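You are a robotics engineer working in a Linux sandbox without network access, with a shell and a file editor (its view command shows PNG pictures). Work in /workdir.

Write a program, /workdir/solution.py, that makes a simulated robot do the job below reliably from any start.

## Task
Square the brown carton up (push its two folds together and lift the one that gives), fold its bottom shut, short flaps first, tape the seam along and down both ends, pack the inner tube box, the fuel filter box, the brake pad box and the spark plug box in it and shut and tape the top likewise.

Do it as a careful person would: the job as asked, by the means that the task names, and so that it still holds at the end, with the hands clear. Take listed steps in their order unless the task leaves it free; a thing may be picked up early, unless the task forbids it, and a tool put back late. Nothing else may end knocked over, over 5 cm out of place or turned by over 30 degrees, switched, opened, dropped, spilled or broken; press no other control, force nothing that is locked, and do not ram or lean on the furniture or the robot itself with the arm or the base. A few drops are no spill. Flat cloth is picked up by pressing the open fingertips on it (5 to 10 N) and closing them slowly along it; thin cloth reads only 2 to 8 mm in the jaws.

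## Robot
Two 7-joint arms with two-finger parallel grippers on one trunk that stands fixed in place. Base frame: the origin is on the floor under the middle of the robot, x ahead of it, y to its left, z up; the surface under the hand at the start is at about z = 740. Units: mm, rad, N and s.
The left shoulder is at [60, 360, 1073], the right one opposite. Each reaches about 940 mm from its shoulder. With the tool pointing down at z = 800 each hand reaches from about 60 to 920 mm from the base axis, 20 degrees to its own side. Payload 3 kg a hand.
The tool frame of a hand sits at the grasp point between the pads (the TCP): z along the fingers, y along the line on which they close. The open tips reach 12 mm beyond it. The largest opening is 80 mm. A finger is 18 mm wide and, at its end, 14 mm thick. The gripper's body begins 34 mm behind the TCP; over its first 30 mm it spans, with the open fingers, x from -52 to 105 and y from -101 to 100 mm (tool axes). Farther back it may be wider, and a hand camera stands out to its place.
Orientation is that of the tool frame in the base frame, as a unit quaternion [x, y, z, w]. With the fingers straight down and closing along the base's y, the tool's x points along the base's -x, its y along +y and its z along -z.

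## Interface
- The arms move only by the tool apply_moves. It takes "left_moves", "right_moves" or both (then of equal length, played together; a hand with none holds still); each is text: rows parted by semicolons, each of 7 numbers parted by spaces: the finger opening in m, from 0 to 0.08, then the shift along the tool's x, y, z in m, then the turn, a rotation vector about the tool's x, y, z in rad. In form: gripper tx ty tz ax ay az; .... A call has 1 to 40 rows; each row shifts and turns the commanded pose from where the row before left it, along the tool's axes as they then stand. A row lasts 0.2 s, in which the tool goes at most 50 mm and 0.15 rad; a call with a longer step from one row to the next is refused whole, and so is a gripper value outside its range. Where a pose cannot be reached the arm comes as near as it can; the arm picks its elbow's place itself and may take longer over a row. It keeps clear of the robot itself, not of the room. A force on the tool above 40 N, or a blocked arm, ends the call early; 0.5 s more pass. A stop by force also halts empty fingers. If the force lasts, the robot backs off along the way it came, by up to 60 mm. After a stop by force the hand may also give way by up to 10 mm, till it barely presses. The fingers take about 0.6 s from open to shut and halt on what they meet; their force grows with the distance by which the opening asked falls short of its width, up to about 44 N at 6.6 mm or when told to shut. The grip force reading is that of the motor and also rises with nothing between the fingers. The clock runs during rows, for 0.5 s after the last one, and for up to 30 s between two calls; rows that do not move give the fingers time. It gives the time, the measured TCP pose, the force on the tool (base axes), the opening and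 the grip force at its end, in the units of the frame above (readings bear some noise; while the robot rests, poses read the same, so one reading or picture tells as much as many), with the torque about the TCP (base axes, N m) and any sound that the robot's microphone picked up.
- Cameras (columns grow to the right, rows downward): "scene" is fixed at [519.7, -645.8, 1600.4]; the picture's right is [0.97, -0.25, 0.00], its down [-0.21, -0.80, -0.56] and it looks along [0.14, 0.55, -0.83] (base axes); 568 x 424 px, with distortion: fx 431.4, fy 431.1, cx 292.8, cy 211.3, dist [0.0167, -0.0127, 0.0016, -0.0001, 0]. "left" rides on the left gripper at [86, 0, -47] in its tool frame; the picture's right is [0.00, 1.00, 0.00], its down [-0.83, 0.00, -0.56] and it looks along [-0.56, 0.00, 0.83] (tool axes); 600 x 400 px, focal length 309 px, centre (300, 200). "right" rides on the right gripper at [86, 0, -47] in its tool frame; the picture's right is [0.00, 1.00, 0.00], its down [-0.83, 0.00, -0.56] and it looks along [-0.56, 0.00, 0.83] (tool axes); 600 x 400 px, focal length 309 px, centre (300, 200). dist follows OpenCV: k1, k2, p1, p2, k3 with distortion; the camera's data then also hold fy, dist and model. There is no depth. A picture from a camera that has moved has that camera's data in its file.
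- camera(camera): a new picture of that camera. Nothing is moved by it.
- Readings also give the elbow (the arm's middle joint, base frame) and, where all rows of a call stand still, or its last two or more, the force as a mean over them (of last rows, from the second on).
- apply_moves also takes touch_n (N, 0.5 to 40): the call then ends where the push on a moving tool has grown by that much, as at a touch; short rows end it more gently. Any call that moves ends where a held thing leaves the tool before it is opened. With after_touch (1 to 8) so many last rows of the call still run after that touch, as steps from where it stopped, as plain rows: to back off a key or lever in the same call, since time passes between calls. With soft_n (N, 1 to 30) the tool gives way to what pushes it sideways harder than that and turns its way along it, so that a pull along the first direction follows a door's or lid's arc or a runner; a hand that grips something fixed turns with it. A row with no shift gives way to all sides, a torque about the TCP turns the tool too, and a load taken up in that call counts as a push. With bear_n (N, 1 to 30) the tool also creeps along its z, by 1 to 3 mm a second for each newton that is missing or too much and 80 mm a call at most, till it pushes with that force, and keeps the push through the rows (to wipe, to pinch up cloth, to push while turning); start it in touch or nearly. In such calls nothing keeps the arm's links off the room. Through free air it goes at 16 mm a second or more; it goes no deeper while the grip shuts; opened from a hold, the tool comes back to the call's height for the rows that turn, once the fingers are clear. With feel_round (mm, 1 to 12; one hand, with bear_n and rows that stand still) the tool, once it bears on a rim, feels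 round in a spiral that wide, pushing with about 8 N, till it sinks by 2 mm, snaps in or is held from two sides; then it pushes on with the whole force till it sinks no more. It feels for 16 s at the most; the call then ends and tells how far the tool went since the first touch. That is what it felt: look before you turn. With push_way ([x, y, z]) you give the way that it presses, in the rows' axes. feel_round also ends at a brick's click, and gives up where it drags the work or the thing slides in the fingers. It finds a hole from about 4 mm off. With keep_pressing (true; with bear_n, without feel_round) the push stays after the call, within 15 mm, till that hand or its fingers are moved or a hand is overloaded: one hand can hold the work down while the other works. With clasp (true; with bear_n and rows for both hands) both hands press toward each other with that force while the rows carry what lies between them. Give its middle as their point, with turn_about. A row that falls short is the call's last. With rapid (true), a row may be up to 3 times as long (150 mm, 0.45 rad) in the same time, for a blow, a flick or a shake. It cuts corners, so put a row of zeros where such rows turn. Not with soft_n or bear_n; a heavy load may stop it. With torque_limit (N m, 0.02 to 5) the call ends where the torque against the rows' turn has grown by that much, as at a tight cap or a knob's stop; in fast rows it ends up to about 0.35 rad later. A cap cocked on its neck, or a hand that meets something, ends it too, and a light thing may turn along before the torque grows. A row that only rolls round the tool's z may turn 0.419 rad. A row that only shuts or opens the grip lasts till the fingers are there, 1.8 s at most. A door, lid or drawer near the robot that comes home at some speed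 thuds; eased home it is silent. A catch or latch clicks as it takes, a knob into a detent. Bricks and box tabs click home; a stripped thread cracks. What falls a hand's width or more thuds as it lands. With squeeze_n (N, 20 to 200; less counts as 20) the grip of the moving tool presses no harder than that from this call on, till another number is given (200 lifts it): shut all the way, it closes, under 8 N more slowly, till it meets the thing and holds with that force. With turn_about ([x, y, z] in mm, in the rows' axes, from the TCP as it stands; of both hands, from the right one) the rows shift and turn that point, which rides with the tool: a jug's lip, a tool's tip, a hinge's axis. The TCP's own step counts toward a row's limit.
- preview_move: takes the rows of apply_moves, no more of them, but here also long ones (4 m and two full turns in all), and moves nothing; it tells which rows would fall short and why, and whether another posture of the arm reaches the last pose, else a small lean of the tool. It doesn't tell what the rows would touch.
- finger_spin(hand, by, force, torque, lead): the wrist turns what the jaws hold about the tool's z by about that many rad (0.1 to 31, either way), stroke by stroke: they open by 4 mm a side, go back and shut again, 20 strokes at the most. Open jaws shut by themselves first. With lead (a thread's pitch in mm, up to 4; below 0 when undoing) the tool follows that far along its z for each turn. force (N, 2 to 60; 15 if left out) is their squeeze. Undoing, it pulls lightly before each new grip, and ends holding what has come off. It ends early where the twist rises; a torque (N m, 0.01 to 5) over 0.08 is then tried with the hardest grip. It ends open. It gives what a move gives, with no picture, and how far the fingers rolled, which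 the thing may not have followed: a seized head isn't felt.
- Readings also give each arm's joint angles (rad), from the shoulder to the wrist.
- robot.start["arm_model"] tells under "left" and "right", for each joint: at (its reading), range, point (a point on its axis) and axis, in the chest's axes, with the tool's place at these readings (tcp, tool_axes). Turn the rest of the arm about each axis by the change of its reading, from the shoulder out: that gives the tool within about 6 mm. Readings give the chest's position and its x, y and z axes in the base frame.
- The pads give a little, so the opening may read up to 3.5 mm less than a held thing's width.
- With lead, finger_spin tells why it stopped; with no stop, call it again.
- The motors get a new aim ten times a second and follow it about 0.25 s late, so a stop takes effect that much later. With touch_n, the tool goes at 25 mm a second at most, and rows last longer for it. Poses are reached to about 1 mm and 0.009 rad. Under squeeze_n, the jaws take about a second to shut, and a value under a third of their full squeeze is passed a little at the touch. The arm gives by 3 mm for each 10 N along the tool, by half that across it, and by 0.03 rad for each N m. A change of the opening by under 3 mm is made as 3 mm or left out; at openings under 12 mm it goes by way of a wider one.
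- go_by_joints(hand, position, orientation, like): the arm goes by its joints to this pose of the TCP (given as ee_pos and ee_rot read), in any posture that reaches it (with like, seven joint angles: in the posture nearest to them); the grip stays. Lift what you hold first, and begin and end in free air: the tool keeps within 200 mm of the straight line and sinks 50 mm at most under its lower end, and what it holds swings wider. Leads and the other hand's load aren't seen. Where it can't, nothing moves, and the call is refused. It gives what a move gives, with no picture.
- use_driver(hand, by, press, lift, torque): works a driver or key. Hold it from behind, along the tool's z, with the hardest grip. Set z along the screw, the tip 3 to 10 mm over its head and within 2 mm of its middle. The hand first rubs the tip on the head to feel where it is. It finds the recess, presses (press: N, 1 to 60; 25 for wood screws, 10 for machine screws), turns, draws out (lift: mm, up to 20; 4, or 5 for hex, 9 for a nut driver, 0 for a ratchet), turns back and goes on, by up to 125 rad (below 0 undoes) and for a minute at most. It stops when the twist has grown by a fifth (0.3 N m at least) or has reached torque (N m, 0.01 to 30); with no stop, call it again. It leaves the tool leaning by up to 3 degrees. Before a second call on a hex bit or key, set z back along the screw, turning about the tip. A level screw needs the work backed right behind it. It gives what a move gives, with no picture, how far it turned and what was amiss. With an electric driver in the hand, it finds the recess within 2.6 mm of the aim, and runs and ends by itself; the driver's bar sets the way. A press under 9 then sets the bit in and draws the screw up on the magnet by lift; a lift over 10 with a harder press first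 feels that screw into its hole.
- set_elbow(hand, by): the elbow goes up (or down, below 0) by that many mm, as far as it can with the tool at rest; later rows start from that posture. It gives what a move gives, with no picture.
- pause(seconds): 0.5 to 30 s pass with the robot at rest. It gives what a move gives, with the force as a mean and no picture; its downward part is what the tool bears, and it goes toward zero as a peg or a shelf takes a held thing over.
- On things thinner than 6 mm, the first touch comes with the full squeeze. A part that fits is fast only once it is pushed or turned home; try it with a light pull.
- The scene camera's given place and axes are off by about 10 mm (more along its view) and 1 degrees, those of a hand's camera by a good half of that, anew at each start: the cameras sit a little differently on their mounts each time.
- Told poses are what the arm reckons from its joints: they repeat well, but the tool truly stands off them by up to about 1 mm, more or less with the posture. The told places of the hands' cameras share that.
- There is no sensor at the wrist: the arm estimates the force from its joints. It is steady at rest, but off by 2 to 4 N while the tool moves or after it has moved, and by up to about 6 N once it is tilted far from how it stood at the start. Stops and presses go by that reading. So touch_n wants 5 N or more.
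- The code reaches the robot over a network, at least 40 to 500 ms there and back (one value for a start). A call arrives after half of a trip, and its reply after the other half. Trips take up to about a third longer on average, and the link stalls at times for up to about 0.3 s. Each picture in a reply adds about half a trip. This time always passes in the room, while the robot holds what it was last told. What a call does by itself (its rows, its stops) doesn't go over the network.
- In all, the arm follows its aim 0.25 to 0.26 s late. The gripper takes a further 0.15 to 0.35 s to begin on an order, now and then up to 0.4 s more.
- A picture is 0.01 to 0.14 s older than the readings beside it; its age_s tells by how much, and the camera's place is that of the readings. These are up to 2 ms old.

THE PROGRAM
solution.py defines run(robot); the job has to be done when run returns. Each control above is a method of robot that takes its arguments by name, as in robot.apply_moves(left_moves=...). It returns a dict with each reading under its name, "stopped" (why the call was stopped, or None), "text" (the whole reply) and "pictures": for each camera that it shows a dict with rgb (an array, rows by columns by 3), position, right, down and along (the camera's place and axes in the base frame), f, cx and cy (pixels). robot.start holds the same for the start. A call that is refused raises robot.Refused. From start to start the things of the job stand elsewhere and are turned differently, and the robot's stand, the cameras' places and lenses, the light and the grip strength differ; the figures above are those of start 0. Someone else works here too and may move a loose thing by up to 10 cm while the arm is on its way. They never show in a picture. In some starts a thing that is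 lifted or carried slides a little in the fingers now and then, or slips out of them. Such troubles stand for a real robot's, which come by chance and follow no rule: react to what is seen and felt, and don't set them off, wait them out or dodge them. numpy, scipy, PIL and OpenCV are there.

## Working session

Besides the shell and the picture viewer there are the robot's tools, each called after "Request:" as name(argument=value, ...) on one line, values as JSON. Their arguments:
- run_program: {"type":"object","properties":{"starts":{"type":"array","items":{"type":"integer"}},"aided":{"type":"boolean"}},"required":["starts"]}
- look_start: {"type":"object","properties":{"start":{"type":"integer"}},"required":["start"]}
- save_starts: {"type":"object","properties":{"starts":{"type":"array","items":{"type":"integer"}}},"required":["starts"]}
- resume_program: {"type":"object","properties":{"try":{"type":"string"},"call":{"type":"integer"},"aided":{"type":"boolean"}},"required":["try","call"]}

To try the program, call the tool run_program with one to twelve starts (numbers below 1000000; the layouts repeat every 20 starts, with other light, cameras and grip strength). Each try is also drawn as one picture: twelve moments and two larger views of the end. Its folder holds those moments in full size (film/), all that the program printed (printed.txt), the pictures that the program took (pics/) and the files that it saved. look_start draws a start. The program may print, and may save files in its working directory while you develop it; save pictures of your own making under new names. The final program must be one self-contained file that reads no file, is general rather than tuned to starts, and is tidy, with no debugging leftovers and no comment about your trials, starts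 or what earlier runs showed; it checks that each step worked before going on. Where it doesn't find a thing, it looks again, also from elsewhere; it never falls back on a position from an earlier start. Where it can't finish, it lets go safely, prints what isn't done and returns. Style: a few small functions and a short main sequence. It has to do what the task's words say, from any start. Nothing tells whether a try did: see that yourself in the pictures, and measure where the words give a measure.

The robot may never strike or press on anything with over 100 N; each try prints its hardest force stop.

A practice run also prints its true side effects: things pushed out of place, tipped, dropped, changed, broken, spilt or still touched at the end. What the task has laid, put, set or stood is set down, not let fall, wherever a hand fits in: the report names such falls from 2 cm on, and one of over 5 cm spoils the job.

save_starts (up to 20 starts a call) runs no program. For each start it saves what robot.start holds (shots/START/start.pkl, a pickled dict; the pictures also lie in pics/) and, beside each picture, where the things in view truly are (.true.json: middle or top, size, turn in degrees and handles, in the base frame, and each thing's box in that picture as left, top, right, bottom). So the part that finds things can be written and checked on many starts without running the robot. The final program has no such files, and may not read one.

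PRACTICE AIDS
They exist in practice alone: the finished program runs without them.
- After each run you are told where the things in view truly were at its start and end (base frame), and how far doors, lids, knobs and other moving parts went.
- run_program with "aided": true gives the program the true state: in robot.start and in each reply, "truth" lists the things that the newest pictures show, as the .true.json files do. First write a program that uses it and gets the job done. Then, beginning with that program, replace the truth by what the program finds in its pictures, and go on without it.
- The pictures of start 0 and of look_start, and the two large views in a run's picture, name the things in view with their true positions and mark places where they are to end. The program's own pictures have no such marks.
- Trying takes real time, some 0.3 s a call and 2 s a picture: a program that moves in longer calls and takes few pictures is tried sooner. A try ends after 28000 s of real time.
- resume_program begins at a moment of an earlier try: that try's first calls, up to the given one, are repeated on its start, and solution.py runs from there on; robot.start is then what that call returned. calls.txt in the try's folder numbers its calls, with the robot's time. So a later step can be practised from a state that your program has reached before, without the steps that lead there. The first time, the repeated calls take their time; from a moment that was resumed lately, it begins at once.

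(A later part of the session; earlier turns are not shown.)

```bash
cd /workdir; cat src/d_vision.py src/e_table.py
```

```text
# ---------------------------------------------------------------- seeing

class View:
    """A picture of a hand's camera with its colour masks. `mount` is that camera's error: a shift and a turn."""

    def __init__(self, picture, mount):
        self.mount, self.f, self.centre = mount, picture['f'], np.array([picture['cx'], picture['cy']]) - 0.5
        self.told = pose(picture['position'], np.column_stack([picture[k] for k in ('right', 'down', 'along')]))
        self.rgb = cv2.GaussianBlur(picture['rgb'].astype(np.float32), (0, 0), 0.7)
        light = np.log(self.rgb + 8)
        red, blue = light[..., 0] - light[..., 1], light[..., 2] - light[..., 1]
        teal = np.hypot(red + 0.34, blue - 0.02) < 0.16
        if teal.mean() > 0.03:      # the table's own colour takes the colour cast out
            red, blue = red - np.median(red[teal]) - 0.34, blue - np.median(blue[teal]) + 0.02
        hue, depth = np.degrees(np.arctan2(blue, red)), np.hypot(red, blue)
        bare = np.hypot(red + 0.34, blue - 0.02) < 0.13
        masks = {'bare': bare, 'any': ~bare,
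                 'brown': (hue > -76) & (hue < -40) & (depth > 0.15) & (depth < 0.62),
                 'orange': (hue > -72) & (hue < -45) & (depth > 0.55),
                 'yellow': (hue > -105) & (hue < -74) & (depth > 0.4),
                 'green': (hue > -165) & (hue < -120) & (depth > 0.25) & ~bare,
                 'red': (np.abs(hue) < 18) & (depth > 0.25),
                 'blue': (hue > 105) & (hue < 155) & (blue > 0.22)}
        self.masks = {name: mask.astype(np.float32) for name, mask in masks.items()}

    def camera(self, mount=None):
        mount = self.mount if mount is None else mount
        return self.told @ pose(mount[:3], rot(np.radians(mount[3:])))

    def project(self, points, mount=None):
        seen = apply(inv(self.camera(mount)), points)
        return self.centre + self.f * seen[..., :2] / np.maximum(seen[..., 2:], 1)

    def read(self, image, pixels):
        """The image's values at these pixels; not a number outside the picture."""
        grid = np.clip(pixels, -9, 9999).astype(np.float32).reshape(-1, pixels.shape[-2], 2)
        values = cv2.remap(image, grid, None, cv2.INTER_LINEAR, borderValue=(np.nan,) * 3)
        return values.reshape(pixels.shape[:-1] + image.shape[2:])

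    def body(self, thing):
        """The mask that is true all over a thing: printed ones are whatever is not the table."""
        return self.masks['brown' if thing.colour == 'brown' else 'any']

    def outline(self, parts, spacing=5):
        """Points along the outline of some parts, as weights of their corners, with the outward normals."""
        pixels = self.project(np.vstack(parts))
        cover, weights, normals, first = np.zeros(self.rgb.shape[:2], np.uint8), [], [], 0
        for part in parts:
            own = np.clip(pixels[first:first + len(part)], -3000, 3000)
            hull = first + cv2.convexHull(own.astype(np.float32), returnPoints=False).ravel()
            cv2.fillConvexPoly(cover, np.round(own[hull - first]).astype(np.int32), 1)
            first += len(part)
            for a, b in zip(hull, np.roll(hull, -1)):
                run = pixels[b] - pixels[a]
                count = min(80, int(np.hypot(*run) / spacing + 0.6))
                for share in (np.arange(count) + 0.5) / max(count, 1):
                    weights.append(np.bincount([a, b], [1 - share, share], len(pixels)))
                    normals.append(unit((run[1], -run[0])))
        weights, normals = np.reshape(weights, (-1, len(pixels))), np.reshape(normals, (-1, 2))
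        if not len(weights):
            return weights, normals
        clear = self.read(cover.astype(np.float32), self.project(weights @ np.vstack(parts)) + 2.5 * normals) < 0.1
        return weights[clear], normals[clear]

    def edges(self, thing, reach):
        """The thing's edges within `reach` pixels of its outline: the outline's weights and normals, where each
        edge was found, and the number of points at which the picture speaks against the outline."""
        parts = thing.parts()
        weights, normals = self.outline(parts)
        if not len(weights):
            return weights, normals, normals, 0
        pixels, steps = self.project(weights @ np.vstack(parts)), np.arange(-reach - 4, reach + 5)
        lines = pixels[:, None] + steps[:, None] * normals[:, None]
        body, rows = self.read(self.body(thing), lines), np.arange(len(lines))[:, None]
        drop = np.nan_to_num(body[:, 1:-7] + body[:, 2:-6] - body[:, 6:-2] - body[:, 7:-1]) / 2
        best = np.argmax(drop - 0.3 * np.abs(steps[4:-4]) / reach, 1)[:, None]
        slope = np.nan_to_num(np.square(np.diff(self.read(self.rgb, lines), axis=1)).sum(2))
        near = best + np.arange(1, 7)
        sharp = slope[rows, near] ** 2 + 1e-6
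        offset = (sharp * (steps[near] + 0.5)).sum(1) / sharp.sum(1)
        found = drop[rows, best][:, 0] > 0.6
        inside, outside = self.read(self.masks['bare'], pixels - 4 * normals), self.read(self.masks[thing.colour], pixels + 4 * normals)
        against = np.sum(~found & ((inside > 0.5) | (outside > 0.5)))
        return weights[found], normals[found], (pixels + offset[:, None] * normals)[found], against


def refine(things, views, reaches=(9, 5, 3), mounts=()):
    """Fits the things' outlines to the edges in the views; the mounts that are given are fitted along with them."""
    unknowns = [thing.state for thing in things] + list(mounts)
    first, cuts = np.concatenate(unknowns), np.cumsum([len(u) for u in unknowns])[:-1]
    prior = np.concatenate([thing.state for thing in things] + [0 * m for m in mounts])
    spread = np.concatenate([np.full(len(thing.state), 30.0) for thing in things] + [[3, 3, 6, 0.3, 0.3, 0.3]] * len(mounts))

    def misses(values):
        for unknown, value in zip(unknowns, np.split(values, cuts)):
            unknown[:] = value
        corners = {thing: np.vstack(thing.parts()) for thing in things}
        return np.concatenate([((view.project(weights @ corners[thing]) - pixels) * normals).sum(1)
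                               for thing, view, weights, normals, pixels, _ in edges] + [(values - prior) / spread])

    for reach in reaches:
        edges = [(thing, view, *view.edges(thing, reach)) for thing in things for view in views]
        first = least_squares(misses, first, loss='cauchy', f_scale=reach / 4, x_scale=spread, max_nfev=8, diff_step=None).x
        misses(first)


def agreement(thing, views):
    """The share of the thing's outline that the views bear out."""
    edges = [view.edges(thing, 2) for view in views]
    found, against = sum(len(e[0]) for e in edges), sum(e[3] for e in edges)
    return found / (found + against + 6)


def rough_states(thing, views, span, yaws):
    """The states within `span` of the present one, best first, in which the thing's outline best fits the masks."""
    steps = np.linspace(-span, span, 2 * min(14, int(span / 3)) + 1)
    shifts = block(steps, steps, [0])
    ranked = []
    for yaw in yaws:
        state = thing.state + np.eye(len(thing.state))[2] * yaw
        parts, score = thing.parts(state), np.zeros(len(shifts))
        for view in views:
            weights, normals = view.outline(parts, 12)
            if len(weights):
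                pixels = view.project(weights @ np.vstack(parts) + shifts[:, None])
                for depth in (2, 5, 9):
                    drop = view.read(view.body(thing), pixels - depth * normals) - view.read(view.body(thing), pixels + depth * normals)
                    own = view.read(view.masks[thing.colour], pixels - depth * normals)
                    score += np.nan_to_num(drop + 0.3 * own).sum(1)
        state[:2] += shifts[np.argmax(score), :2]
        ranked.append((score.max(), state))
    return [state for _, state in sorted(ranked, key=lambda entry: -entry[0])]


def search(thing, views, span, yaws):
    """Looks for a thing around its state and tells how well the best fit agrees with the views."""
    fits = []
    for state in rough_states(thing, views, span, yaws)[:2]:
        thing.state = state
        refine([thing], views)
        fits.append((agreement(thing, views), thing.state))
    fit, thing.state = max(fits, key=lambda entry: entry[0])
    return fit


CELL = 5
GRID = np.stack(np.meshgrid(np.arange(150, 1150, CELL), np.arange(-1000, 550, CELL), [TABLE], indexing='ij'), -1)[:, :, 0]


def top_view(views, colour, height=0):
    """For each cell of the table: in how many views a colour shows at that height, and how many views show the cell."""
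    values = np.array([view.read(view.masks[colour], view.project(GRID + height * Z)) for view in views])
    return np.nansum(values, 0), np.isfinite(values).sum(0)


def share(views, colour, height, size):
    """The share of a colour in the square of that size around each cell."""
    count, seen = top_view(views, colour, height)
    return cv2.blur(count / np.maximum(seen, 1), (int(size / CELL),) * 2)


def footprint(parts):
    cells = np.zeros(GRID.shape[:2], np.uint8)
    for part in parts:
        corners = np.round((part[:, 1::-1] - GRID[0, 0, 1::-1]) / CELL * 4).astype(np.int32)
        cv2.fillConvexPoly(cells, cv2.convexHull(corners), 1, shift=2)
    return cells > 0


def grown(cells, mm):
    return cv2.distanceTransform((~cells).astype(np.uint8), cv2.DIST_L2, 5) * CELL <= mm


def table_top(views):
    """The cells that are seen bare, and the table: the convex area around the large patches of them."""
    bare = cv2.morphologyEx((top_view(views, 'bare')[0] > 0.7).astype(np.uint8), cv2.MORPH_OPEN, np.ones((3, 3)))
    _, patches, stats, _ = cv2.connectedComponentsWithStats(bare)
    bare = (patches > 0) & (stats[patches, cv2.CC_STAT_AREA] > 600)
    if not bare.any():
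        raise Trouble('the table is not in view')
    return bare, footprint([GRID[bare]])


def find(thing, views, area):
    """Looks for a thing all over an area, beginning where its colours are thickest."""
    if thing.colour == 'brown':
        score, middle, yaws = share(views, 'brown', 10, 280), (0, 30), range(-42, 43, 7)
    elif thing.colour == 'orange':
        score, middle, yaws = share(views, 'orange', 53, 110) * share(views, 'blue', 53, 60), (38, 8), range(-70, 71, 7)
    else:
        score, middle, yaws = share(views, thing.colour, 25, 60), (0, 0), range(-90, 90, 12)
    score, best = score * area, (0.0, thing.state)
    for _ in range(3):
        if best[0] < 0.7 and score.max() > 0.01:
            spot = GRID.reshape(-1, 3)[np.argmax(score)]
            score[np.linalg.norm(GRID - spot, axis=2) < 80] = 0
            thing.state = np.r_[spot[:2] - middle, 0]
            best = max(best, (search(thing, views, 45, yaws), thing.state), key=lambda entry: entry[0])
    fit, thing.state = best
    return fit


# ---------------------------------------------------------------- what is where

SURVEY = [{h: tool((570, y, TABLE + 380), (-sin(15), 0, -cos(15)), -X) for h, y in zip(HANDS, (-40, -420))},
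          {h: tool((600, y, TABLE + 330), (0, SIDE[h] * sin(18), -cos(18)), SIDE[h] * Y) for h, y in zip(HANDS, (70, -530))},
          {h: tool((560, y, TABLE + 190), -Z, SIDE[h] * Y - 0.5 * X) for h, y in zip(HANDS, (-60, -440))}]


def stacked(cells, height, spacing):
    return (GRID[cells] + np.arange(height, 0, -spacing)[:, None, None] * Z).reshape(-1, 3)


class Table:
    """The table and the things on it, as the hands' cameras show them."""

    def __init__(self, rig):
        self.rig, self.mounts = rig, {h: np.zeros(6) for h in HANDS}
        self.carton, self.gun = Thing('carton', 'brown', flat_shape, 0, 0, 0), Thing('tape gun', 'orange', gun_shape, 0, 0, 0)
        self.boxes = [Thing(name, colour, box_shape(*size), 0, 0, 0) for name, (colour, size) in BOXES.items()]
        self.loose = [self.gun] + self.boxes
        self.area = self.other = self.spot = None

    def look(self, *hands):
        return [View(self.rig.robot.camera(camera=h)['pictures'][h], self.mounts[h]) for h in hands]

    def survey(self):
        """Finds all things, the table's outline and whatever else stands on it, and calibrates the cameras."""
        things, views = [self.carton] + self.loose, []
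        for offset in ((0, 0, 0), (-90, 40, 20), (60, -40, 40)):
            for poses in SURVEY:
                self.rig.move(48, **{h: shift(*offset) @ T for h, T in poses.items()})
                views = views[-5:] + self.look('left')
                views = views[-5:] + self.look('right')
            bare, self.area = table_top(views)
            rest = self.area & (GRID[..., 1] > -800)
            for thing in things:
                find(thing, views, rest)
                rest &= ~grown(footprint(thing.parts()), 10)
            refine(things, views, (12, 8, 5, 3), list(self.mounts.values()))
            missing = [thing.name for thing in things if agreement(thing, views) < 0.65]
            if not missing:
                break
        else:
            raise Trouble('cannot find the ' + ', the '.join(missing))
        known = grown(footprint(self.carton.parts()), 12) | grown(footprint(sum((t.parts() for t in self.loose), [])), 30)
        other = self.area & ~bare & ~known & (top_view(views, 'bare')[1] > 1)
        other = cv2.morphologyEx(other.astype(np.uint8), cv2.MORPH_OPEN, np.ones((7, 7))) > 0
        self.other = stacked(other & grown(~other, 10), 270, 10)

    def room(self, *ignored):
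        """A function that tells how far some points stay from the things on the table, up to 25 mm."""
        parts = [part for thing in self.loose if thing not in ignored for part in thing.parts()]
        tree = cKDTree(np.vstack([self.other] + [stacked(footprint([part]), part[:, 2].max() - TABLE, 6) for part in parts]))
        return lambda points: min(25.0, tree.query(points, distance_upper_bound=25)[0].min())

    def overhang(self, points):
        """How far some points lie beyond the table's outline."""
        cells = np.clip(np.round((points[:, :2] - GRID[0, 0, :2]) / CELL).astype(int), 0, np.array(self.area.shape) - 1)
        return CELL * cv2.distanceTransform((~self.area).astype(np.uint8), cv2.DIST_L2, 3)[tuple(cells.T)].max()

    def track(self, thing, views):
        """Brings a thing's state up to date. Tells whether the views show the thing."""
        before = thing.state.copy()
        refine([thing], views, (14, 8, 4, 3))
        if agreement(thing, views) < 0.7:
            thing.state = before.copy()
            if search(thing, views, 120, range(-36, 37, 9)) < 0.6:
                thing.state = before
                return False
        return True

    def check(self, thing, *hands):
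        """Looks at a thing from where the hands are and, failing that, from elsewhere. Tells whether it was
        found where it was thought to be, with the hands unmoved."""
        before = thing.frame
        if self.track(thing, self.look(*hands)):
            mm, rad = gap(before, thing.frame)
            return mm < 12 and rad < 0.12
        views = []
        for poses in SURVEY[:2]:
            for hand in hands:
                self.rig.travel(hand, [poses[hand]], 330)
            views += self.look(*hands)
        if not self.track(thing, views) and (thing is self.carton or find(thing, views, self.area) < 0.6):
            raise Trouble('cannot find the ' + thing.name)
        return False

    def inspect(self, *hands):
        """The hands go to their stations and look at the carton. Tells whether it has the shape that it should have."""
        for hand in hands:
            self.rig.travel(hand, [station(self.spot, hand)], 290)
        return self.track(self.carton, self.look(*hands))


# ---------------------------------------------------------------- planning

def swept(steps, jaw):
    """The points that the hands pass through in some steps."""
    hand = hand_points(jaw)
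    return np.vstack([apply(T, hand) for poses in steps for T in poses.values()])


def thinned(points, spacing=8):
    return points[np.unique(np.round(points / spacing), axis=0, return_index=True)[1]]


def level(frame):
    """The frame turned to face the robot squarely."""
    return pose(frame[:3, 3])


def work_points():
    """The space that the carton, the hands and the gun take up around the work spot, in its frame."""
    spot, lying = np.eye(4), turn(Z, -WORK_YAW)
    steps = [flip_poses(flip, *ends, angle, 0, squeeze) for flip, ends in (('stand', (lying, spot)), ('tip', (spot, lying)), ('right', (lying, spot)))
             for angle, squeeze in ((0, -30), (0, 4), (45, 4), (90, 4), (90, -25))]
    steps.append({'left': shift(y=70) @ flip_poses('stand', lying, spot, 0, 0, -30)['left']})
    carton = [solid((-109, 109), (-79, 79), (0, 260)), apply(lying, solid((-135, 135), (-79, 79), (0, 260))), solid((109, 232), (-30, 30), (100, 260))]
    points = thinned(np.vstack([swept(steps, 44)] + carton))
    return points[(points[:, 2] < 85) | (points[:, 0] > 120)]


WORK_YAW = 20


def plan_spot(table):
    """The work spot: both arms reach it for all steps, and it has the most room."""
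    room, points, options = table.room(), work_points(), []
    for x in range(480, 621, 10):
        for reach in range(715, 776, 10):
            spot = place(x, 360 - np.sqrt(reach ** 2 - (x - 60) ** 2), WORK_YAW)
            strain = abs(reach - 745) / 10 + abs(x - 545) / 30 + table.overhang(apply(level(spot), [(-105, 0, 0)])) / 2
            options.append((min(room(apply(spot, points)), 12) - strain, len(options), spot))
    return max(options)[2]


def opening_room(room, edge, spot):
    """The room that the hands and the carton have while it is opened from this place."""
    stages = opening_stages(edge, spot)[::2]
    hands = swept([fold_poses(edge, 0, 0, press=-7)] + [fold_poses(*stage) for stage in stages], 40)
    walls = [apply(T @ turn(X, angle), solid((-131, 131), (0, length), (0, 0)))
             for T, left, right, _, _ in [(edge, 0, 0, 0, 0)] + stages for angle, length in ((left, LONG), (-right, -SHORT))]
    points = np.vstack([hands] + walls)
    return room(points[points[:, 2] < TABLE + 85])


def plan_edge(table):
    """The place for the flat carton that leaves room to open it and takes the least dragging."""
    room, edge, options = table.room(), table.carton.frame, []
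    card = solid((-131, 131), (-SHORT, LONG), (8, 8))
    least = min(room(apply(edge, card)), 8) - 2
    yaw = table.carton.state[2]
    moves = [(x, y, a) for x in range(-120, 61, 15) for y in range(-90, 91, 15) for a in (0, -yaw / 2, -yaw, -10, 10)]
    for x, y, a in sorted(moves, key=lambda m: np.linalg.norm(np.multiply(m, (1, 1, 3)))):
        there = shift(x, y) @ edge @ turn(Z, a)
        stretch = np.linalg.norm(apply(there, (0, LONG, 0))[:2] - (60, 360))
        if stretch < 765 and table.overhang(apply(there, [(-70, -SHORT, 0), (-70, LONG, 0)])) < 25 \
                and min(room(apply(between(edge, there, s), card)) for s in (0.3, 0.6, 1)) > least:
            options.append((opening_room(room, there, level(table.spot)), -len(options), there))
            if options[-1][0] > 7 or len(options) > 150:
                break
    if not options:
        raise Trouble('there is no room for the carton')
    return max(options)[::2]
```

```bash
cd /workdir; cat src/f_carton.py src/g_tape.py; cat dev/dbg.py dev/e18.py dev/e19.py
```

```text
# ---------------------------------------------------------------- squaring, turning and folding the carton

def drag(rig, table, there):
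    """Both hands press on the flat carton and slide it."""
    edge = table.carton.frame
    rig.bring(together([drag_poses(edge, 80), drag_poses(edge, 9), drag_poses(there, 9)]), 200, jaw=40)
    if table.check(table.carton, *HANDS):
        edge = table.carton.frame
        rig.go(**drag_poses(edge, 28))
        rig.go(6, **drag_poses(edge, 9))
        rig.move(6, 0.03, 2, {'bear_n': 6}, **together([drag_poses(edge, 9)] * 5 + [drag_poses(there, 9)]))
        rig.go(**drag_poses(there, 80))
        table.carton.become(flat_shape, there)
        table.check(table.carton, *HANDS)


def open_up(rig, table):
    """Pushes the flat carton's folds together and lifts them until it has opened. Tells whether it has."""
    carton, spot = table.carton, level(table.spot)
    edge = carton.frame
    beside = fold_poses(edge, 0, 0, press=-6)
    rig.bring(together([lifted(beside, 80), beside] + [fold_poses(*s) for s in opening_stages(edge, spot)[::2]]), 200, jaw=40)
    if not table.check(carton, *HANDS):
        return False
    edge = carton.frame
    beside = fold_poses(edge, 0, 0, press=-6)
    rig.go(**lifted(beside, 45))
    pushes = [lifted(fold_poses(edge, 0, 0, press=mm), up) for mm, up in ((6, 0), (6, 0), (6, 6), (6, 6), (13, 6), (15, 8))]
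    stuck = rig.move(8, **beside) or rig.move(4, **together(pushes)) \
        or rig.move(8, **together([fold_poses(*stage) for stage in opening_stages(edge, spot)]))
    for hand, step in (('right', shift(y=-48, z=24)), ('left', shift(y=36, z=18))):
        rig.move(5, **{hand: shift(z=40) @ rig.aim[hand] if stuck else step @ rig.aim[hand]})
    rig.move(**{h: shift(y=30 * SIDE[h], z=60) @ rig.aim[h] for h in HANDS})
    carton.become(lying_shape(130), spot, 20)
    if table.inspect(*HANDS):
        return True
    carton.become(flat_shape, edge)
    table.check(carton, *HANDS)
    return False


def square_up(rig, table):
    table.spot = plan_spot(table)
    for attempt in range(6):
        room, there = plan_edge(table)
        mm, rad = gap(there, table.carton.frame)
        if attempt < 3 and mm + 100 * rad > 1 and opening_room(table.room(), table.carton.frame, level(table.spot)) < room - 3:
            drag(rig, table, there)
        elif open_up(rig, table):
            return
    raise Trouble('the carton does not open')


def flip(rig, table, name, there, shape, *angles):
    """Clasps the carton by its long walls and sets it down there, turned by a quarter turn into this shape."""
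    carton = table.carton
    for _ in range(3):
        here, before = carton.frame, (carton.shape, carton.frame, *carton.state[3:])
        lean = np.tan(np.radians(carton.state[3])) * (len(carton.state) == 4)
        near = flip_poses(name, here @ shift(y=155 * lean), there, 0, 0, -6 - 30 * abs(lean))
        wide = {h: here @ shift(y=SIDE[h] * (22 + max(0, SIDE[h] * 50 * lean))) @ inv(here) @ T for h, T in near.items()}
        held, way = flip_poses(name, here, there, 0, 0, 4), flip_way(name, here, there)
        rig.bring(together([lifted(wide, 100), wide] + way), 300, jaw=44)
        cut = rig.move(**wide) or rig.move(10, **near) or rig.move(4, **held) \
            or rig.move(15, 0.08, 0, {'clasp': True, 'bear_n': 14}, **together(way))
        if cut:
            rig.move(5, **{h: rig.aim[h] @ shift(z=-25) for h in HANDS})
        else:
            rig.move(5, **together([flip_poses(name, here, there, 90, 1, squeeze) for squeeze in (-4, -25)]))
        rig.move(**lifted(rig.aim, 60))
        carton.become(shape, there, *angles)
        if table.inspect(*HANDS):
            return
        carton.become(*before)
        if not table.inspect(*HANDS):
            break
    raise Trouble('the carton has not turned over')


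def rim_of(table, side):
    return table.carton.frame @ shift(z=HINGE[side])


def spread_flaps(rig, table, side):
    """The long flaps are bent outward until they stay out of the hands' way."""
    for _ in range(3):
        arc = [spread_poses(rim_of(table, side), angle) for angle in (-10, *range(0, 111, 10), 90, 70, 50, 35)]
        rig.bring(together([lifted(arc[0], 50)] + arc), HINGE[side] + 140, jaw=60)
        if not rig.move(15, **arc[0]):
            rig.move(15, **together(arc[1:]))
        rig.move(**lifted(rig.aim, 70))
        table.carton.state[5:] = -52
        if not table.inspect(*HANDS):
            table.carton.state[5:] = 0
            table.check(table.carton, *HANDS)
        if table.carton.state[5:].max() < -40:
            return
    raise Trouble('the long flaps do not stay spread')


def crease_short_flaps(rig, table, side):
    """Both short flaps are folded past shut, so that they stay well folded."""
    for _ in range(3):
        arc = [short_flap_poses(rim_of(table, side), *step) for step in SHORT_ARC]
        rig.bring(together([lifted(arc[0], 50)] + arc), HINGE[side] + 140, jaw=80)
        rig.go(**arc[0])
        cut = rig.move(12, **together(arc[1:]))
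        rig.move(**lifted(rig.aim, 70))
        table.carton.state[4] = 58
        if not table.inspect(*HANDS):
            raise Trouble('cannot find the carton')
        if not cut:
            return
    raise Trouble('the short flaps do not fold')


def fold_long_flaps(rig, table, side):
    """The left hand holds the short flaps down for the right long flap, folds the left one and then holds both."""
    rim, height = rim_of(table, side), HINGE[side] + 120
    left, right = ([long_flap_pose(rim, hand, *step) for step in LONG_ARC] for hand in HANDS)
    ends = [end_hold(rim, z, y) for y, z in END_ARC]
    rig.jaw.update(left=80, right=40)
    rig.travel('right', [shift(z=40) @ right[0]] + right, height)
    rig.travel('left', [short_hold(rim, 60), short_hold(rim, -2)] + left, height)
    for z, rig.jaw['left'] in ((24, 80), (12, 73), (-2, 66)):
        rig.go(10, left=short_hold(rim, z))
    rig.go(right=right[0])
    rig.go(12, right=right[1:-1])
    rig.go(6, right=right[-1])
    rig.go(left=[short_hold(rim, z, y) for y, z in ((52, 16), (88, 50), (120, 100))])
    rig.jaw['left'] = 40
    rig.go(left=[raised(left[0], HINGE[side] + 100), left[0]])
    rig.go(12, left=left[1:-1] + [left[-3], left[-5], shift(z=70) @ left[-5]])
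    rig.jaw['left'] = 80
    rig.travel('left', ends, height)
    rig.go(left=ends[1])
    rig.go(8, left=ends[2:])
    rig.go(right=rim @ shift(y=-60, z=80) @ inv(rim) @ rig.aim['right'])
    table.carton.become(shut_shape(side), table.carton.frame, table.carton.state[3])
    if not table.inspect('right'):
        raise Trouble('the flaps are not shut')


# ---------------------------------------------------------------- taping

def take_gun(rig, table):
    gun = table.gun
    for _ in range(4):
        rig.jaw['right'] = 60
        rig.travel('right', [shift(z=110) @ gun.frame @ GUN_GRIP, gun.frame @ GUN_GRIP], 280)
        if table.check(gun, 'right'):
            grip = gun.frame @ GUN_GRIP
            rig.go(right=shift(z=40) @ grip)
            if not rig.move(12, right=grip):
                rig.grip(200, right=0)
                if not rig.move(15, right=shift(z=80) @ grip) and 17 < rig.width('right') < 27:
                    return
            rig.grip(right=60)
            rig.move(right=shift(z=110) @ grip)
    raise Trouble('cannot pick the tape gun up')


def put_gun_back(rig, table):
    grip = table.gun.frame @ GUN_GRIP
    rig.travel('right', [shift(z=90) @ grip, grip], 300)
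    rig.move(right=shift(z=25) @ grip)
    rig.move(6, right=shift(z=1) @ grip)
    rig.grip(right=60)
    rig.move(right=shift(z=110) @ grip)


# ---------------------------------------------------------------- dev only
import pickle
np.set_printoptions(precision=1, suppress=True, linewidth=200)
def truth(r): return {t['name'].replace('brown carton ', ''): t for t in r.get('truth', [])}
def angles(T): return ' '.join('%s=%.0f' % (''.join(w[0] for w in n.split()), t['now']) for n, t in sorted(T.items()) if 'now' in t and abs(t['now']) > 1.5 and n not in ('back wall', 'right wall'))
def heard(rig): return ' '.join(l for l in rig.now['text'].split('\n') if 'heard' in l)
def log(rig, tag, cam=None):
    L = rig.now; T = truth(rig.robot.camera(camera=cam) if cam else L); c = T.get('brown carton')
    print('%s t=%.0f %s| %s | %s FL %s FR %s' % (tag, L['time'], (L['stopped'] or '')[:60], angles(T), '%s y%.0f t%.0f' % (np.array(c['centre']).astype(int), c['yaw'], c['tilt']) if c else '', rig.force('left'), rig.force('right')), heard(rig))
    return T
class Counted:
    def __init__(s, robot): s.r, s.n, s.start, s.Refused, s.T = robot, 0, robot.start, robot.Refused, {}
    def __getattr__(s, k):
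        def call(**a):
            try: out = getattr(s.r, k)(**a)
            except s.Refused as why: print('   #%d refused %s: %s' % (s.n, k, str(why)[:110])); raise
            s.n += 1
            if k == 'camera': s.T.update(truth(out))
            else:
                odd = [l for l in out['text'].split('\n') if 'heard' in l or 'out of reach' in l or not (':' in l[:24] and l.split(':')[0].split('_')[0].split()[0] in ('time', 'left', 'right', 'chest')) and l.strip() and not l.startswith(('truth', '[{'))]
                odd = [l for l in odd if not any(w in l for w in ('pressed toward', 'crept', 'mean over', 'joints allow'))]
                if odd: print('   #%d t=%.0f %s' % (s.n, out['time'], ' / '.join(odd)[:170]))
            return out
        return call
_rig_init = Rig.__init__
def _init(self, robot): _rig_init(self, Counted(robot))
Rig.__init__ = _init
def true_of(T, thing):
    if thing.name != 'carton':
        t = T.get(thing.name) or T.get('blue ' + thing.name); return t and np.r_[t['centre'][:2], t['yaw'], t['centre'][2] - TABLE, t['tilt']]
    a, b = T.get('left wall'), T.get('right wall')
    if not (a and b): return None
    return np.r_[(np.array(a['centre'][:2]) + b['centre'][:2]) / 2, T['brown carton']['yaw'] if 'brown carton' in T else np.nan]
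_track = Table.track
def track(self, thing, views):
    b = thing.state.copy(); ok = _track(self, thing, views); R = self.rig.robot
    print('  #%d t=%.0f see %s %s %.2f was %s is %s true %s %s' % (R.n, self.rig.now['time'], thing.name.split()[0], ok, agreement(thing, views), b[:3], thing.state, true_of(R.T, thing), angles(R.T) if thing is self.carton else '')); R.T = {}
    return ok
Table.track = track
def snapshot(rig, table, tag):
    pickle.dump(dict(aim=rig.aim, jaw=rig.jaw, mounts=table.mounts, area=table.area, other=table.other, spot=table.spot, states=[t.state for t in [table.carton, table.gun] + table.boxes], loose=[t.name for t in table.loose]), open('snap_%d.pkl' % rig.robot.n, 'wb'))
    print('== %s done at call %d t=%.0f' % (tag, rig.robot.n, rig.now['time']))
def restore(robot, blob, shape):
    import base64, zlib
    d = pickle.loads(zlib.decompress(base64.b64decode(blob))); rig = Rig(robot); table = Table(rig)
    rig.aim, rig.jaw, table.mounts, table.area, table.other, table.spot = (d[k] for k in ('aim', 'jaw', 'mounts', 'area', 'other', 'spot'))
    for t, s in zip([table.carton, table.gun] + table.boxes, d['states']): t.state = s
    table.loose = [t for t in table.loose if t.name in d['loose']]; table.carton.shape = shape
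    return rig, table
def _wrap(name):
    f = globals().get(name)
    def g(rig, table, *a):
        out = f(rig, table, *a); snapshot(rig, table, name + ' ' + ' '.join(str(getattr(x, 'name', x)) for x in a[:1] if not isinstance(x, np.ndarray))); return out
    if f: globals()[name] = g
for _n in ('drag', 'square_up', 'flip', 'crease_short_flaps', 'fold_long_flaps', 'take_gun', 'put_gun_back', 'tape_seam', 'spread_flaps', 'pack_box'): _wrap(_n)
def verbose(rig, frame):
    """logs the carton's true place in the frame after every move"""
    move = rig.move
    def logged(*a, **k):
        out = move(*a, **k); n = rig.robot.n; rig.robot.camera(camera='scene'); T = rig.robot.T; rig.robot.T = {}; rig.robot.n = n
        w = T.get('back wall') or T.get('brown carton'); c = T.get('brown carton')
        p = apply(inv(frame), c['centre']) if c else np.zeros(3); R = frame[:3, :3].T
        print(' #%d %s c%s y%s %s | L%s R%s' % (n, '+'.join(h[0] + str(apply(inv(frame), rig.pose(h)[:3, 3]).astype(int)) for h in HANDS if h in k), p[:2], c and c['yaw'], angles(T), R @ rig.force('left'), R @ rig.force('right')), apart(rig))
        return out
    rig.move = logged
def apart(rig):
    def skeleton(h):
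        T, P, A = rig.arm[h].forward(rig.joints(h)); seg = lambda a, b: np.linspace(a, b, 14); H = hand_points(rig.width(h))
        return {'upper': (seg(P[1], P[3]), 60), 'fore': (seg(P[3], P[5]), 55), 'wrist': (np.vstack([seg(P[5], apply(T, (0, 0, -210))), seg(apply(T, (0, 0, -240)), apply(T, (0, 0, -105)))]), 48), 'hand': (apply(T, H[H[:, 2] > -105]), 0)}
    L, R = skeleton('left'), skeleton('right')
    return ' '.join('%s%s%d' % (a[0], b[0], d) for d, a, b in sorted((cKDTree(a).query(b)[0].min() - ra - rb, na, nb) for na, (a, ra) in L.items() for nb, (b, rb) in R.items())[:2] if d < 80)
def peek(rig, hand, eye, target, height=300, side=None):
    along = unit(np.subtract(target, eye)); best = None
    for a in range(0, 360, 30):
        up = unit(np.cross(along, Z)); R0 = np.column_stack([up, np.cross(along, up), along]) @ rot(np.radians(a) * Z)
        M = pose((86, 0, -47), np.column_stack([(0, 1, 0), unit((-0.83, 0, -0.56)), unit((-0.56, 0, 0.83))]))
        T = pose(eye, R0) @ inv(M)
        if T[2, 2] < -0.3 and apply(T, hand_points(80))[:, 2].min() > TABLE + 90:
            e = rig.arm[hand].best_posture([T], rig.joints(hand), 6)[1] - 0.3 * gap(T, rig.aim[hand])[1]
            if best is None or e > best[0]: best = e, T
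    rig.travel(hand, [best[1]], height); rig.robot.camera(camera=hand)
def gun_log(rig, rim, tag):
    h = heard(rig); rig.robot.T = {}; n = rig.robot.n; rig.robot.camera(camera='scene'); rig.robot.n = n; T = rig.robot.T; g = T.get('blue tape gun'); s = ''
    if g:
        N = rig.pose('right') @ inv(GUN_GRIP); v = apply(inv(N), g['handles'][0]) - apply(inv(N), g['centre'])
        s = 'tw %.1f piv %.1f c%s' % (np.degrees(np.arctan2(-v[1], -v[0]) - np.arctan2(18.3, 92.9)), np.degrees(np.arctan2(v[2], -v[0])), apply(inv(N), g['centre']))
    c = T.get('brown carton')
    print(tag, s, 'w%.1f' % rig.width('right'), rim[:3, :3].T @ rig.force('right'), ' '.join('%.0f' % t['now'] for n, t in sorted(T.items()) if n in ('back bottom flap', 'front bottom flap', 'back top flap', 'front top flap')), apply(inv(rim), c['centre'])[:2] if c else '', h[6:40], apart(rig))
def run(robot):
    rig = Rig(robot); table = Table(rig)
    try:
        table.survey(); square_up(rig, table); print(table.spot[:2, 3])
        flip(rig, table, 'stand', table.spot, open_shape('bottom'), 0, 0, 0, 0)
        crease_short_flaps(rig, table, 'bottom'); fold_long_flaps(rig, table, 'bottom'); take_gun(rig, table)
    except Trouble as why: print('TROUBLE', why)
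    log(rig, 'end', 'scene')
def run(robot):
    rig, table = restore(robot, BLOB, shut_shape('bottom'))
    rim = rim_of(table, 'bottom'); away = rim @ shift(y=-130)
    def G(x, z, psi, step=20): rig.move(step, right=roller_pose(away, x, z, psi), rest=4); gun_log(rig, rim, '%d %d %d' % (x, z, psi) + str(rim[:3, :3].T @ rig.now['right_ft_torque'] * 100))
    G(150, -58, 4)
    for psi in (0, 20, 30, 40, 50, 60, 70, 80, 50, 0): G(150, 0, psi)
```

```bash
cd /workdir; cat dev/fake.py dev/off.py dev/t7.py dev/t8.py dev/e14.py dev/e12.py
```

```text
# kinematic stand-in for the robot: reach, arm-to-arm clearance and room per step
__name__ = 'x'; exec(open('/workdir/dev/t4.py').read())
class Fake:
    class Refused(Exception): pass
    def __init__(s, table):
        s.q = {h: Q0[h].copy() for h in HANDS}; s.cmd = {h: ARM[h].forward(s.q[h])[0] for h in HANDS}; s.jaw = dict(left=80, right=80)
        s.t, s.calls, s.table, s.ignore, s.extra = 0, 0, table, (), {}; s.reset(); s.start = dict(S0, **s.read())
    def reset(s): s.ease, s.near, s.room, s.hops, s.roomf = (9, ''), (999,), (99, ''), 0, None
    def read(s, text=''):
        d = dict(stopped=None, text=text, time=s.t)
        for h in HANDS:
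            T = ARM[h].forward(s.q[h])[0]
            d.update({h + '_ee_pos': T[:3, 3], h + '_ee_rot': Rotation.from_matrix(T[:3, :3]).as_quat(), h + '_joint angles': s.q[h], h + '_contact_force': np.zeros(3), h + '_gripper_width': s.jaw[h] or s.table.fake_width})
        return d
    def note(s, hands):
        if s.roomf is None: s.roomf = s.table.room(*s.ignore)
        for h in hands:
            s.ease = min(s.ease, (round(float(ARM[h].ease(s.q[h])), 2), h[0] + str(s.calls)))
            P = apply(ARM[h].forward(s.q[h])[0], np.vstack([hand_points(s.jaw[h] or s.table.fake_width)] + s.extra.get(h, [])))
            s.room = min(s.room, (round(s.roomf(P)), h[0] + str(s.calls)))
        s.near = min(s.near, apart(s.q['left'], s.q['right'])[0] + (s.calls,))
    def apply_moves(s, **a):
        rows = {h: [np.array(r.split(), float) for r in a[h + '_moves'].split(';')] for h in HANDS if h + '_moves' in a}; text = ''; s.calls += 1
        for k in range(len(next(iter(rows.values())))):
            for h, R in rows.items():
                r = R[k]; assert np.linalg.norm(r[1:4]) <= 0.05 and np.linalg.norm(r[4:]) <= 0.15
                s.jaw[h] = r[0] * 1000; s.cmd[h] = s.cmd[h] @ pose(r[1:4] * 1000, rot(r[4:])); q = ARM[h].solve(s.cmd[h], s.q[h], 15)
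                if q is None: text = 'out of reach ' + h
                else: s.q[h] = q
            s.t += 0.2
            if k % 2 or k == len(R) - 1: s.note(rows)
        if text:
            print('      !! call %d %s' % (s.calls, text))
            for h in rows: s.cmd[h] = ARM[h].forward(s.q[h])[0]
        s.t += 0.8
        return s.read(text)
    def go_by_joints(s, hand, position, like, orientation):
        q0, s.calls = s.q[hand], s.calls + 1; s.hops += 1
        for k in np.linspace(0, 1, 9)[1:]: s.q[hand] = q0 + k * (np.array(like) - q0); s.note([hand])
        s.cmd[hand] = ARM[hand].forward(s.q[hand])[0]; s.t += 4
        return s.read()
    def pause(s, seconds): s.t += seconds; return s.read()
    def report(s, tag):
        bad = s.ease[0] < 0.05 or s.near[0] < 60 or s.room[0] < 4
        if bad or VERBOSE: print('  %s %-26s t=%3.0f ease %s near %s room %s hops %d' % ('!!' if bad else '  ', tag, s.t, s.ease, s.near, s.room, s.hops))
        s.reset()
VERBOSE = True
TABLES = tables()
Table.look = lambda self, *h: []
Table.track = lambda self, thing, views: True
def fake(t):
    robot = Fake(t); t.fake_width = 22; rig = t.rig = Rig(robot)
    for poses in SURVEY: rig.move(48, **poses)
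    robot.reset()
    return robot, rig
def step(f, rig, table, *a, ignore=()):
    rig.robot.ignore = ignore; rig.robot.roomf = None
    try: f(rig, table, *a)
    except Trouble as why: print('  TROUBLE', why)
    rig.robot.report(f.__name__ + ' ' + ' '.join(str(getattr(x, 'name', x)) for x in a[:1] if not isinstance(x, np.ndarray)))
import glob, pickle, time
for f in sorted(glob.glob('/workdir/src/*.py')): exec(open(f).read())
np.set_printoptions(precision=2, suppress=True, linewidth=220)
def start(n): return pickle.load(open(f'/workdir/shots/{n}/start.pkl', 'rb'))
S0 = start(0); ARM = {h: Arm(S0, h) for h in HANDS}
Q0 = {h: np.array(S0[h + '_joint angles']) for h in HANDS}
def best(h, path, tries=20):
    arm = ARM[h]; rng = np.random.default_rng(0); found = []; b = (-9, None, None)
    for seed in rng.uniform([-1.2, -0.3, -1.2, 1, -2, 0.2, -3.6], [1.2, 1.2, 1.2, 2.8, 2, 2.5, 2], (tries, 7)):
        q = arm.solve(path[0], seed)
        if q is not None and all(np.abs(q - o).max() > 0.25 for o in found):
            found.append(q); e, q1 = arm.follow(q, path[1:])
            if e > b[0]: b = (e, q, q1)
    return b
def skeleton(h, q, jaw=80):
    T, P, A = ARM[h].forward(q)
    seg = lambda a, b: np.linspace(a, b, 14)
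    return {'upper': (seg(P[1], P[3]), 60), 'fore': (seg(P[3], P[5]), 55), 'wrist': (np.vstack([seg(P[5], apply(T, (0, 0, -210))), seg(apply(T, (0, 0, -240)), apply(T, (0, 0, -105)))]), 48), 'hand': (apply(T, hand_points(jaw)[np.r_[hand_points(jaw)[:, 2] > -105]]), 0)}
def apart(ql, qr):
    L, R = skeleton('left', ql), skeleton('right', qr)
    return sorted((round(cKDTree(a).query(b)[0].min() - ra - rb), na, nb) for na, (a, ra) in L.items() for nb, (b, rb) in R.items())
exec(open('/workdir/dev/fake.py').read())
import sys
T = TABLES
for n in map(int, sys.argv[1:]):
    t = T[n]; robot, rig = fake(t); print('layout', n)
    step(square_up, rig, t); print(t.spot[:2, 3])
    step(flip, rig, t, 'stand', t.spot, open_shape('bottom'), 0, 0, 0, 0)
    step(spread_flaps, rig, t, 'bottom'); step(crease_short_flaps, rig, t, 'bottom'); step(fold_long_flaps, rig, t, 'bottom'); step(take_gun, rig, t, ignore=(t.gun,))
exec(open('/workdir/dev/t1.py').read().split('if __name__')[0])
import json
from PIL import Image
d = pickle.load(open('/workdir/runs/066_start38/snap_28.pkl', 'rb'))
def view(f, h):
    j = json.load(open(f + '.json')); j['rgb'] = np.array(Image.open(f + '.png').convert('RGB')); return View(j, d['mounts'][h])
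print(json.load(open('/workdir/runs/067_start38/pics/129_right.json')))
v = view('/workdir/runs/067_start38/pics/129_right', 'right')
for sk in (3.1, 0, 6):
    t = Thing('carton', 'brown', shut_shape('bottom'), 504.2, -242.5, 22.8, sk); refine([t], [v], (14, 8, 4, 3)); print(t.state, agreement(t, [v]))
HELD = shift(-42, -17, -2) @ tool((0, 0, 0), -Z, -X)
def gun_pose(F, x, z, psi):
    return F @ shift(x, 0, z) @ turn(Y, -psi) @ pose(R=np.column_stack([-Z, X, -Y])) @ shift(-141.5, 48, 0) @ HELD
def run(robot):
    rig = Rig(robot)
    F = pose((538.3, -215, 852.5)) @ turn(Z, 1)
    def both(z, lean=25): return F @ shift(-80, 0, 3.5 + z) @ turn(Y, -lean) @ tool((0, 0, 0), -Z, -X, at=(9, 0, 12))
    def side(z, x=20): return F @ shift(z=z) @ flap_pose(np.array([x, 75, 0]), Y, -X, 90, 17, 42)
    rig.aim['left'] = shift(z=-5) @ rig.aim['left']; rig.jaw['left'] = 80
    gun = pose((673, -565, 769)) @ turn(Z, 20)
    rig.jaw['right'] = 60
    rig.travel('right', [shift(z=60) @ gun @ HELD, gun @ HELD], TABLE + 280)
    rig.move(right=shift(z=40) @ gun @ HELD); rig.move(step=15, right=gun @ HELD); robot.camera(camera='right')
    rig.grip(200, right=0); print(rig.width('right'), rig.now['right_grasp_force'])
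    rig.move(step=15, right=shift(z=80) @ gun @ HELD); log(rig, 'lifted', 'right')
    way = [gun_pose(F, 150, -58, 4), gun_pose(F, 120, 15, 4), gun_pose(F, -120, 15, 2), gun_pose(F, -120, -50, 52), gun_pose(F, -125, -50, 38)]
    rig.travel('right', [shift(y=-100) @ way[0]] + way, TABLE + 300)
    rig.move(right=[shift(y=-100) @ way[0], way[0]]); T = log(rig, 'gun at start', 'right')
    def G(x, z, psi, tag='', step=8, cam=None):
        rig.move(step=step, right=gun_pose(F, x, z, psi)); T = truth(rig.now); g = T.get('blue tape gun'); s = ''
        if g:
            N = rig.pose('right') @ inv(HELD); h = apply(inv(N), g['handles'][0]) - apply(inv(N), g['centre'])
            tw = np.degrees(np.arctan2(-h[1], -h[0]) - np.arctan2(18.3, 92.9))
            s = 'twist %.1f' % tw
        print(tag, '%d %d %d' % (x, z, psi), s, rig.force('right'), [l for l in rig.now['text'].split('\n') if 'heard' in l], ' '.join('%s=%.0f' % (''.join(w[0] for w in n.split()), t['now']) for n, t in sorted(T.items()) if 'top flap' in n))
    robot.camera(camera='scene')
    for x, z in ((124, -58), (119, -58), (116.5, -58), (116.5, -40), (116.5, -20), (116.5, -4), (116, 4), (112, 9), (105, 11), (80, 11), (50, 11)): G(x, z, 3, 'far')
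    rig.move(left=[shift(z=40) @ rig.aim['left'], shift(y=120, z=60) @ rig.aim['left']]); log(rig, 'left off', 'scene')
    rig.move(left=[shift(y=60, z=50) @ side(0), side(15)]); rig.move(step=5, left=side(-8)); log(rig, 'side')
    for x in (0, -50, -92): G(x, 11, 2, 'top', 12)
    G(-102, 14, 2, 'end'); G(-102, 16, 25, 'lean'); G(-104, 15, 52, 'lean')
    for x, z in ((-115, 13), (-123, 7), (-128, 0), (-128, -14), (-123, -16), (-120, -18), (-119, -25), (-119, -40), (-119, -58)): G(x, z, 52, 'round')
    for psi in (46, 40): G(-119, -58, psi, 'cut')
    for x in (-135, -170): G(x, -58, 40, 'away')
    G(-170, 30, 40, 'up')
    rig.move(left=shift(y=60, z=90) @ rig.aim['left'])
    rig.move(right=shift(y=-200, z=30) @ rig.aim['right']); robot.pause(seconds=3); log(rig, 'free', 'scene')
    peek(rig, 'left', apply(F, (190, 120, 90)), apply(F, (108, 0, -30)), TABLE + 300)
    peek(rig, 'left', apply(F, (-220, 100, 90)), apply(F, (-108, 0, -30)), TABLE + 300)
ITEMS = [((749, 35), 157, (105, 50, 44)), ((789, 131), 7, (75, 42, 40)), ((557, 145), -106, (80, 52, 22)), ((561, 24), 146, (88, 28, 26))]
def run(robot):
    rig = Rig(robot)
    C = true_place(rig)
    rig.travel('right', [tool((480, -560, TABLE + 300), -Z, -X)], TABLE + 300)
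    for k, tilt, inset, x, y in ((0, 24, (14, 7), 27, -22), (1, 35, (9, 5), 15, 26), (2, 0, (25, 2), 20, -20), (3, 0, (30, 2), 18, 28)):
        xy, yaw, size = ITEMS[k]
        put = C @ tool((x, y, 81), -Z, -X)
        grip = tool((-size[0] / 2 + inset[0], 0, size[2] - inset[1]), X * sin(tilt) - Z * cos(tilt), X)
        ways = [pose((*xy, TABLE)) @ turn(Z, yaw + k) @ grip for k in (0, 180)]
        def path(take): return [take, raised(take, TABLE + 280), raised(put, TABLE + 280), put]
        es = [rig.arm['left'].best_posture([raised(T, TABLE + 280)] + path(T), rig.joints('left'), 16)[1] for T in ways]; print(es)
        take = ways[np.argmax(es)]
        rig.jaw['left'] = min(80, size[1] + 26)
        try: rig.travel('left', path(take), TABLE + 280)
        except Trouble as e: print(e); continue
        rig.move(left=shift(z=30) @ take); rig.move(step=12, left=take)
        rig.grip(20, left=0); print(rig.width('left'), rig.now['left_grasp_force'])
        rig.move(left=path(take)[1:-1] + [shift(z=60) @ put]); log(rig, 'over')
        for dz in (30, 15, 6, 0):
            rig.move(step=8, left=shift(z=dz) @ put); T = log(rig, 'down %d' % dz)
        print([(n, t['centre'], t['tilt']) for n, t in T.items() if 'box' in n], rig.pose('left')[2, 3] - TABLE)
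        rig.grip(left=size[1] + 10); T = log(rig, 'open')
        rig.move(left=raised(put, TABLE + 280)); T = log(rig, 'up', 'left')
        print([(n, t['centre'], t['tilt']) for n, t in T.items() if 'box' in n])
```

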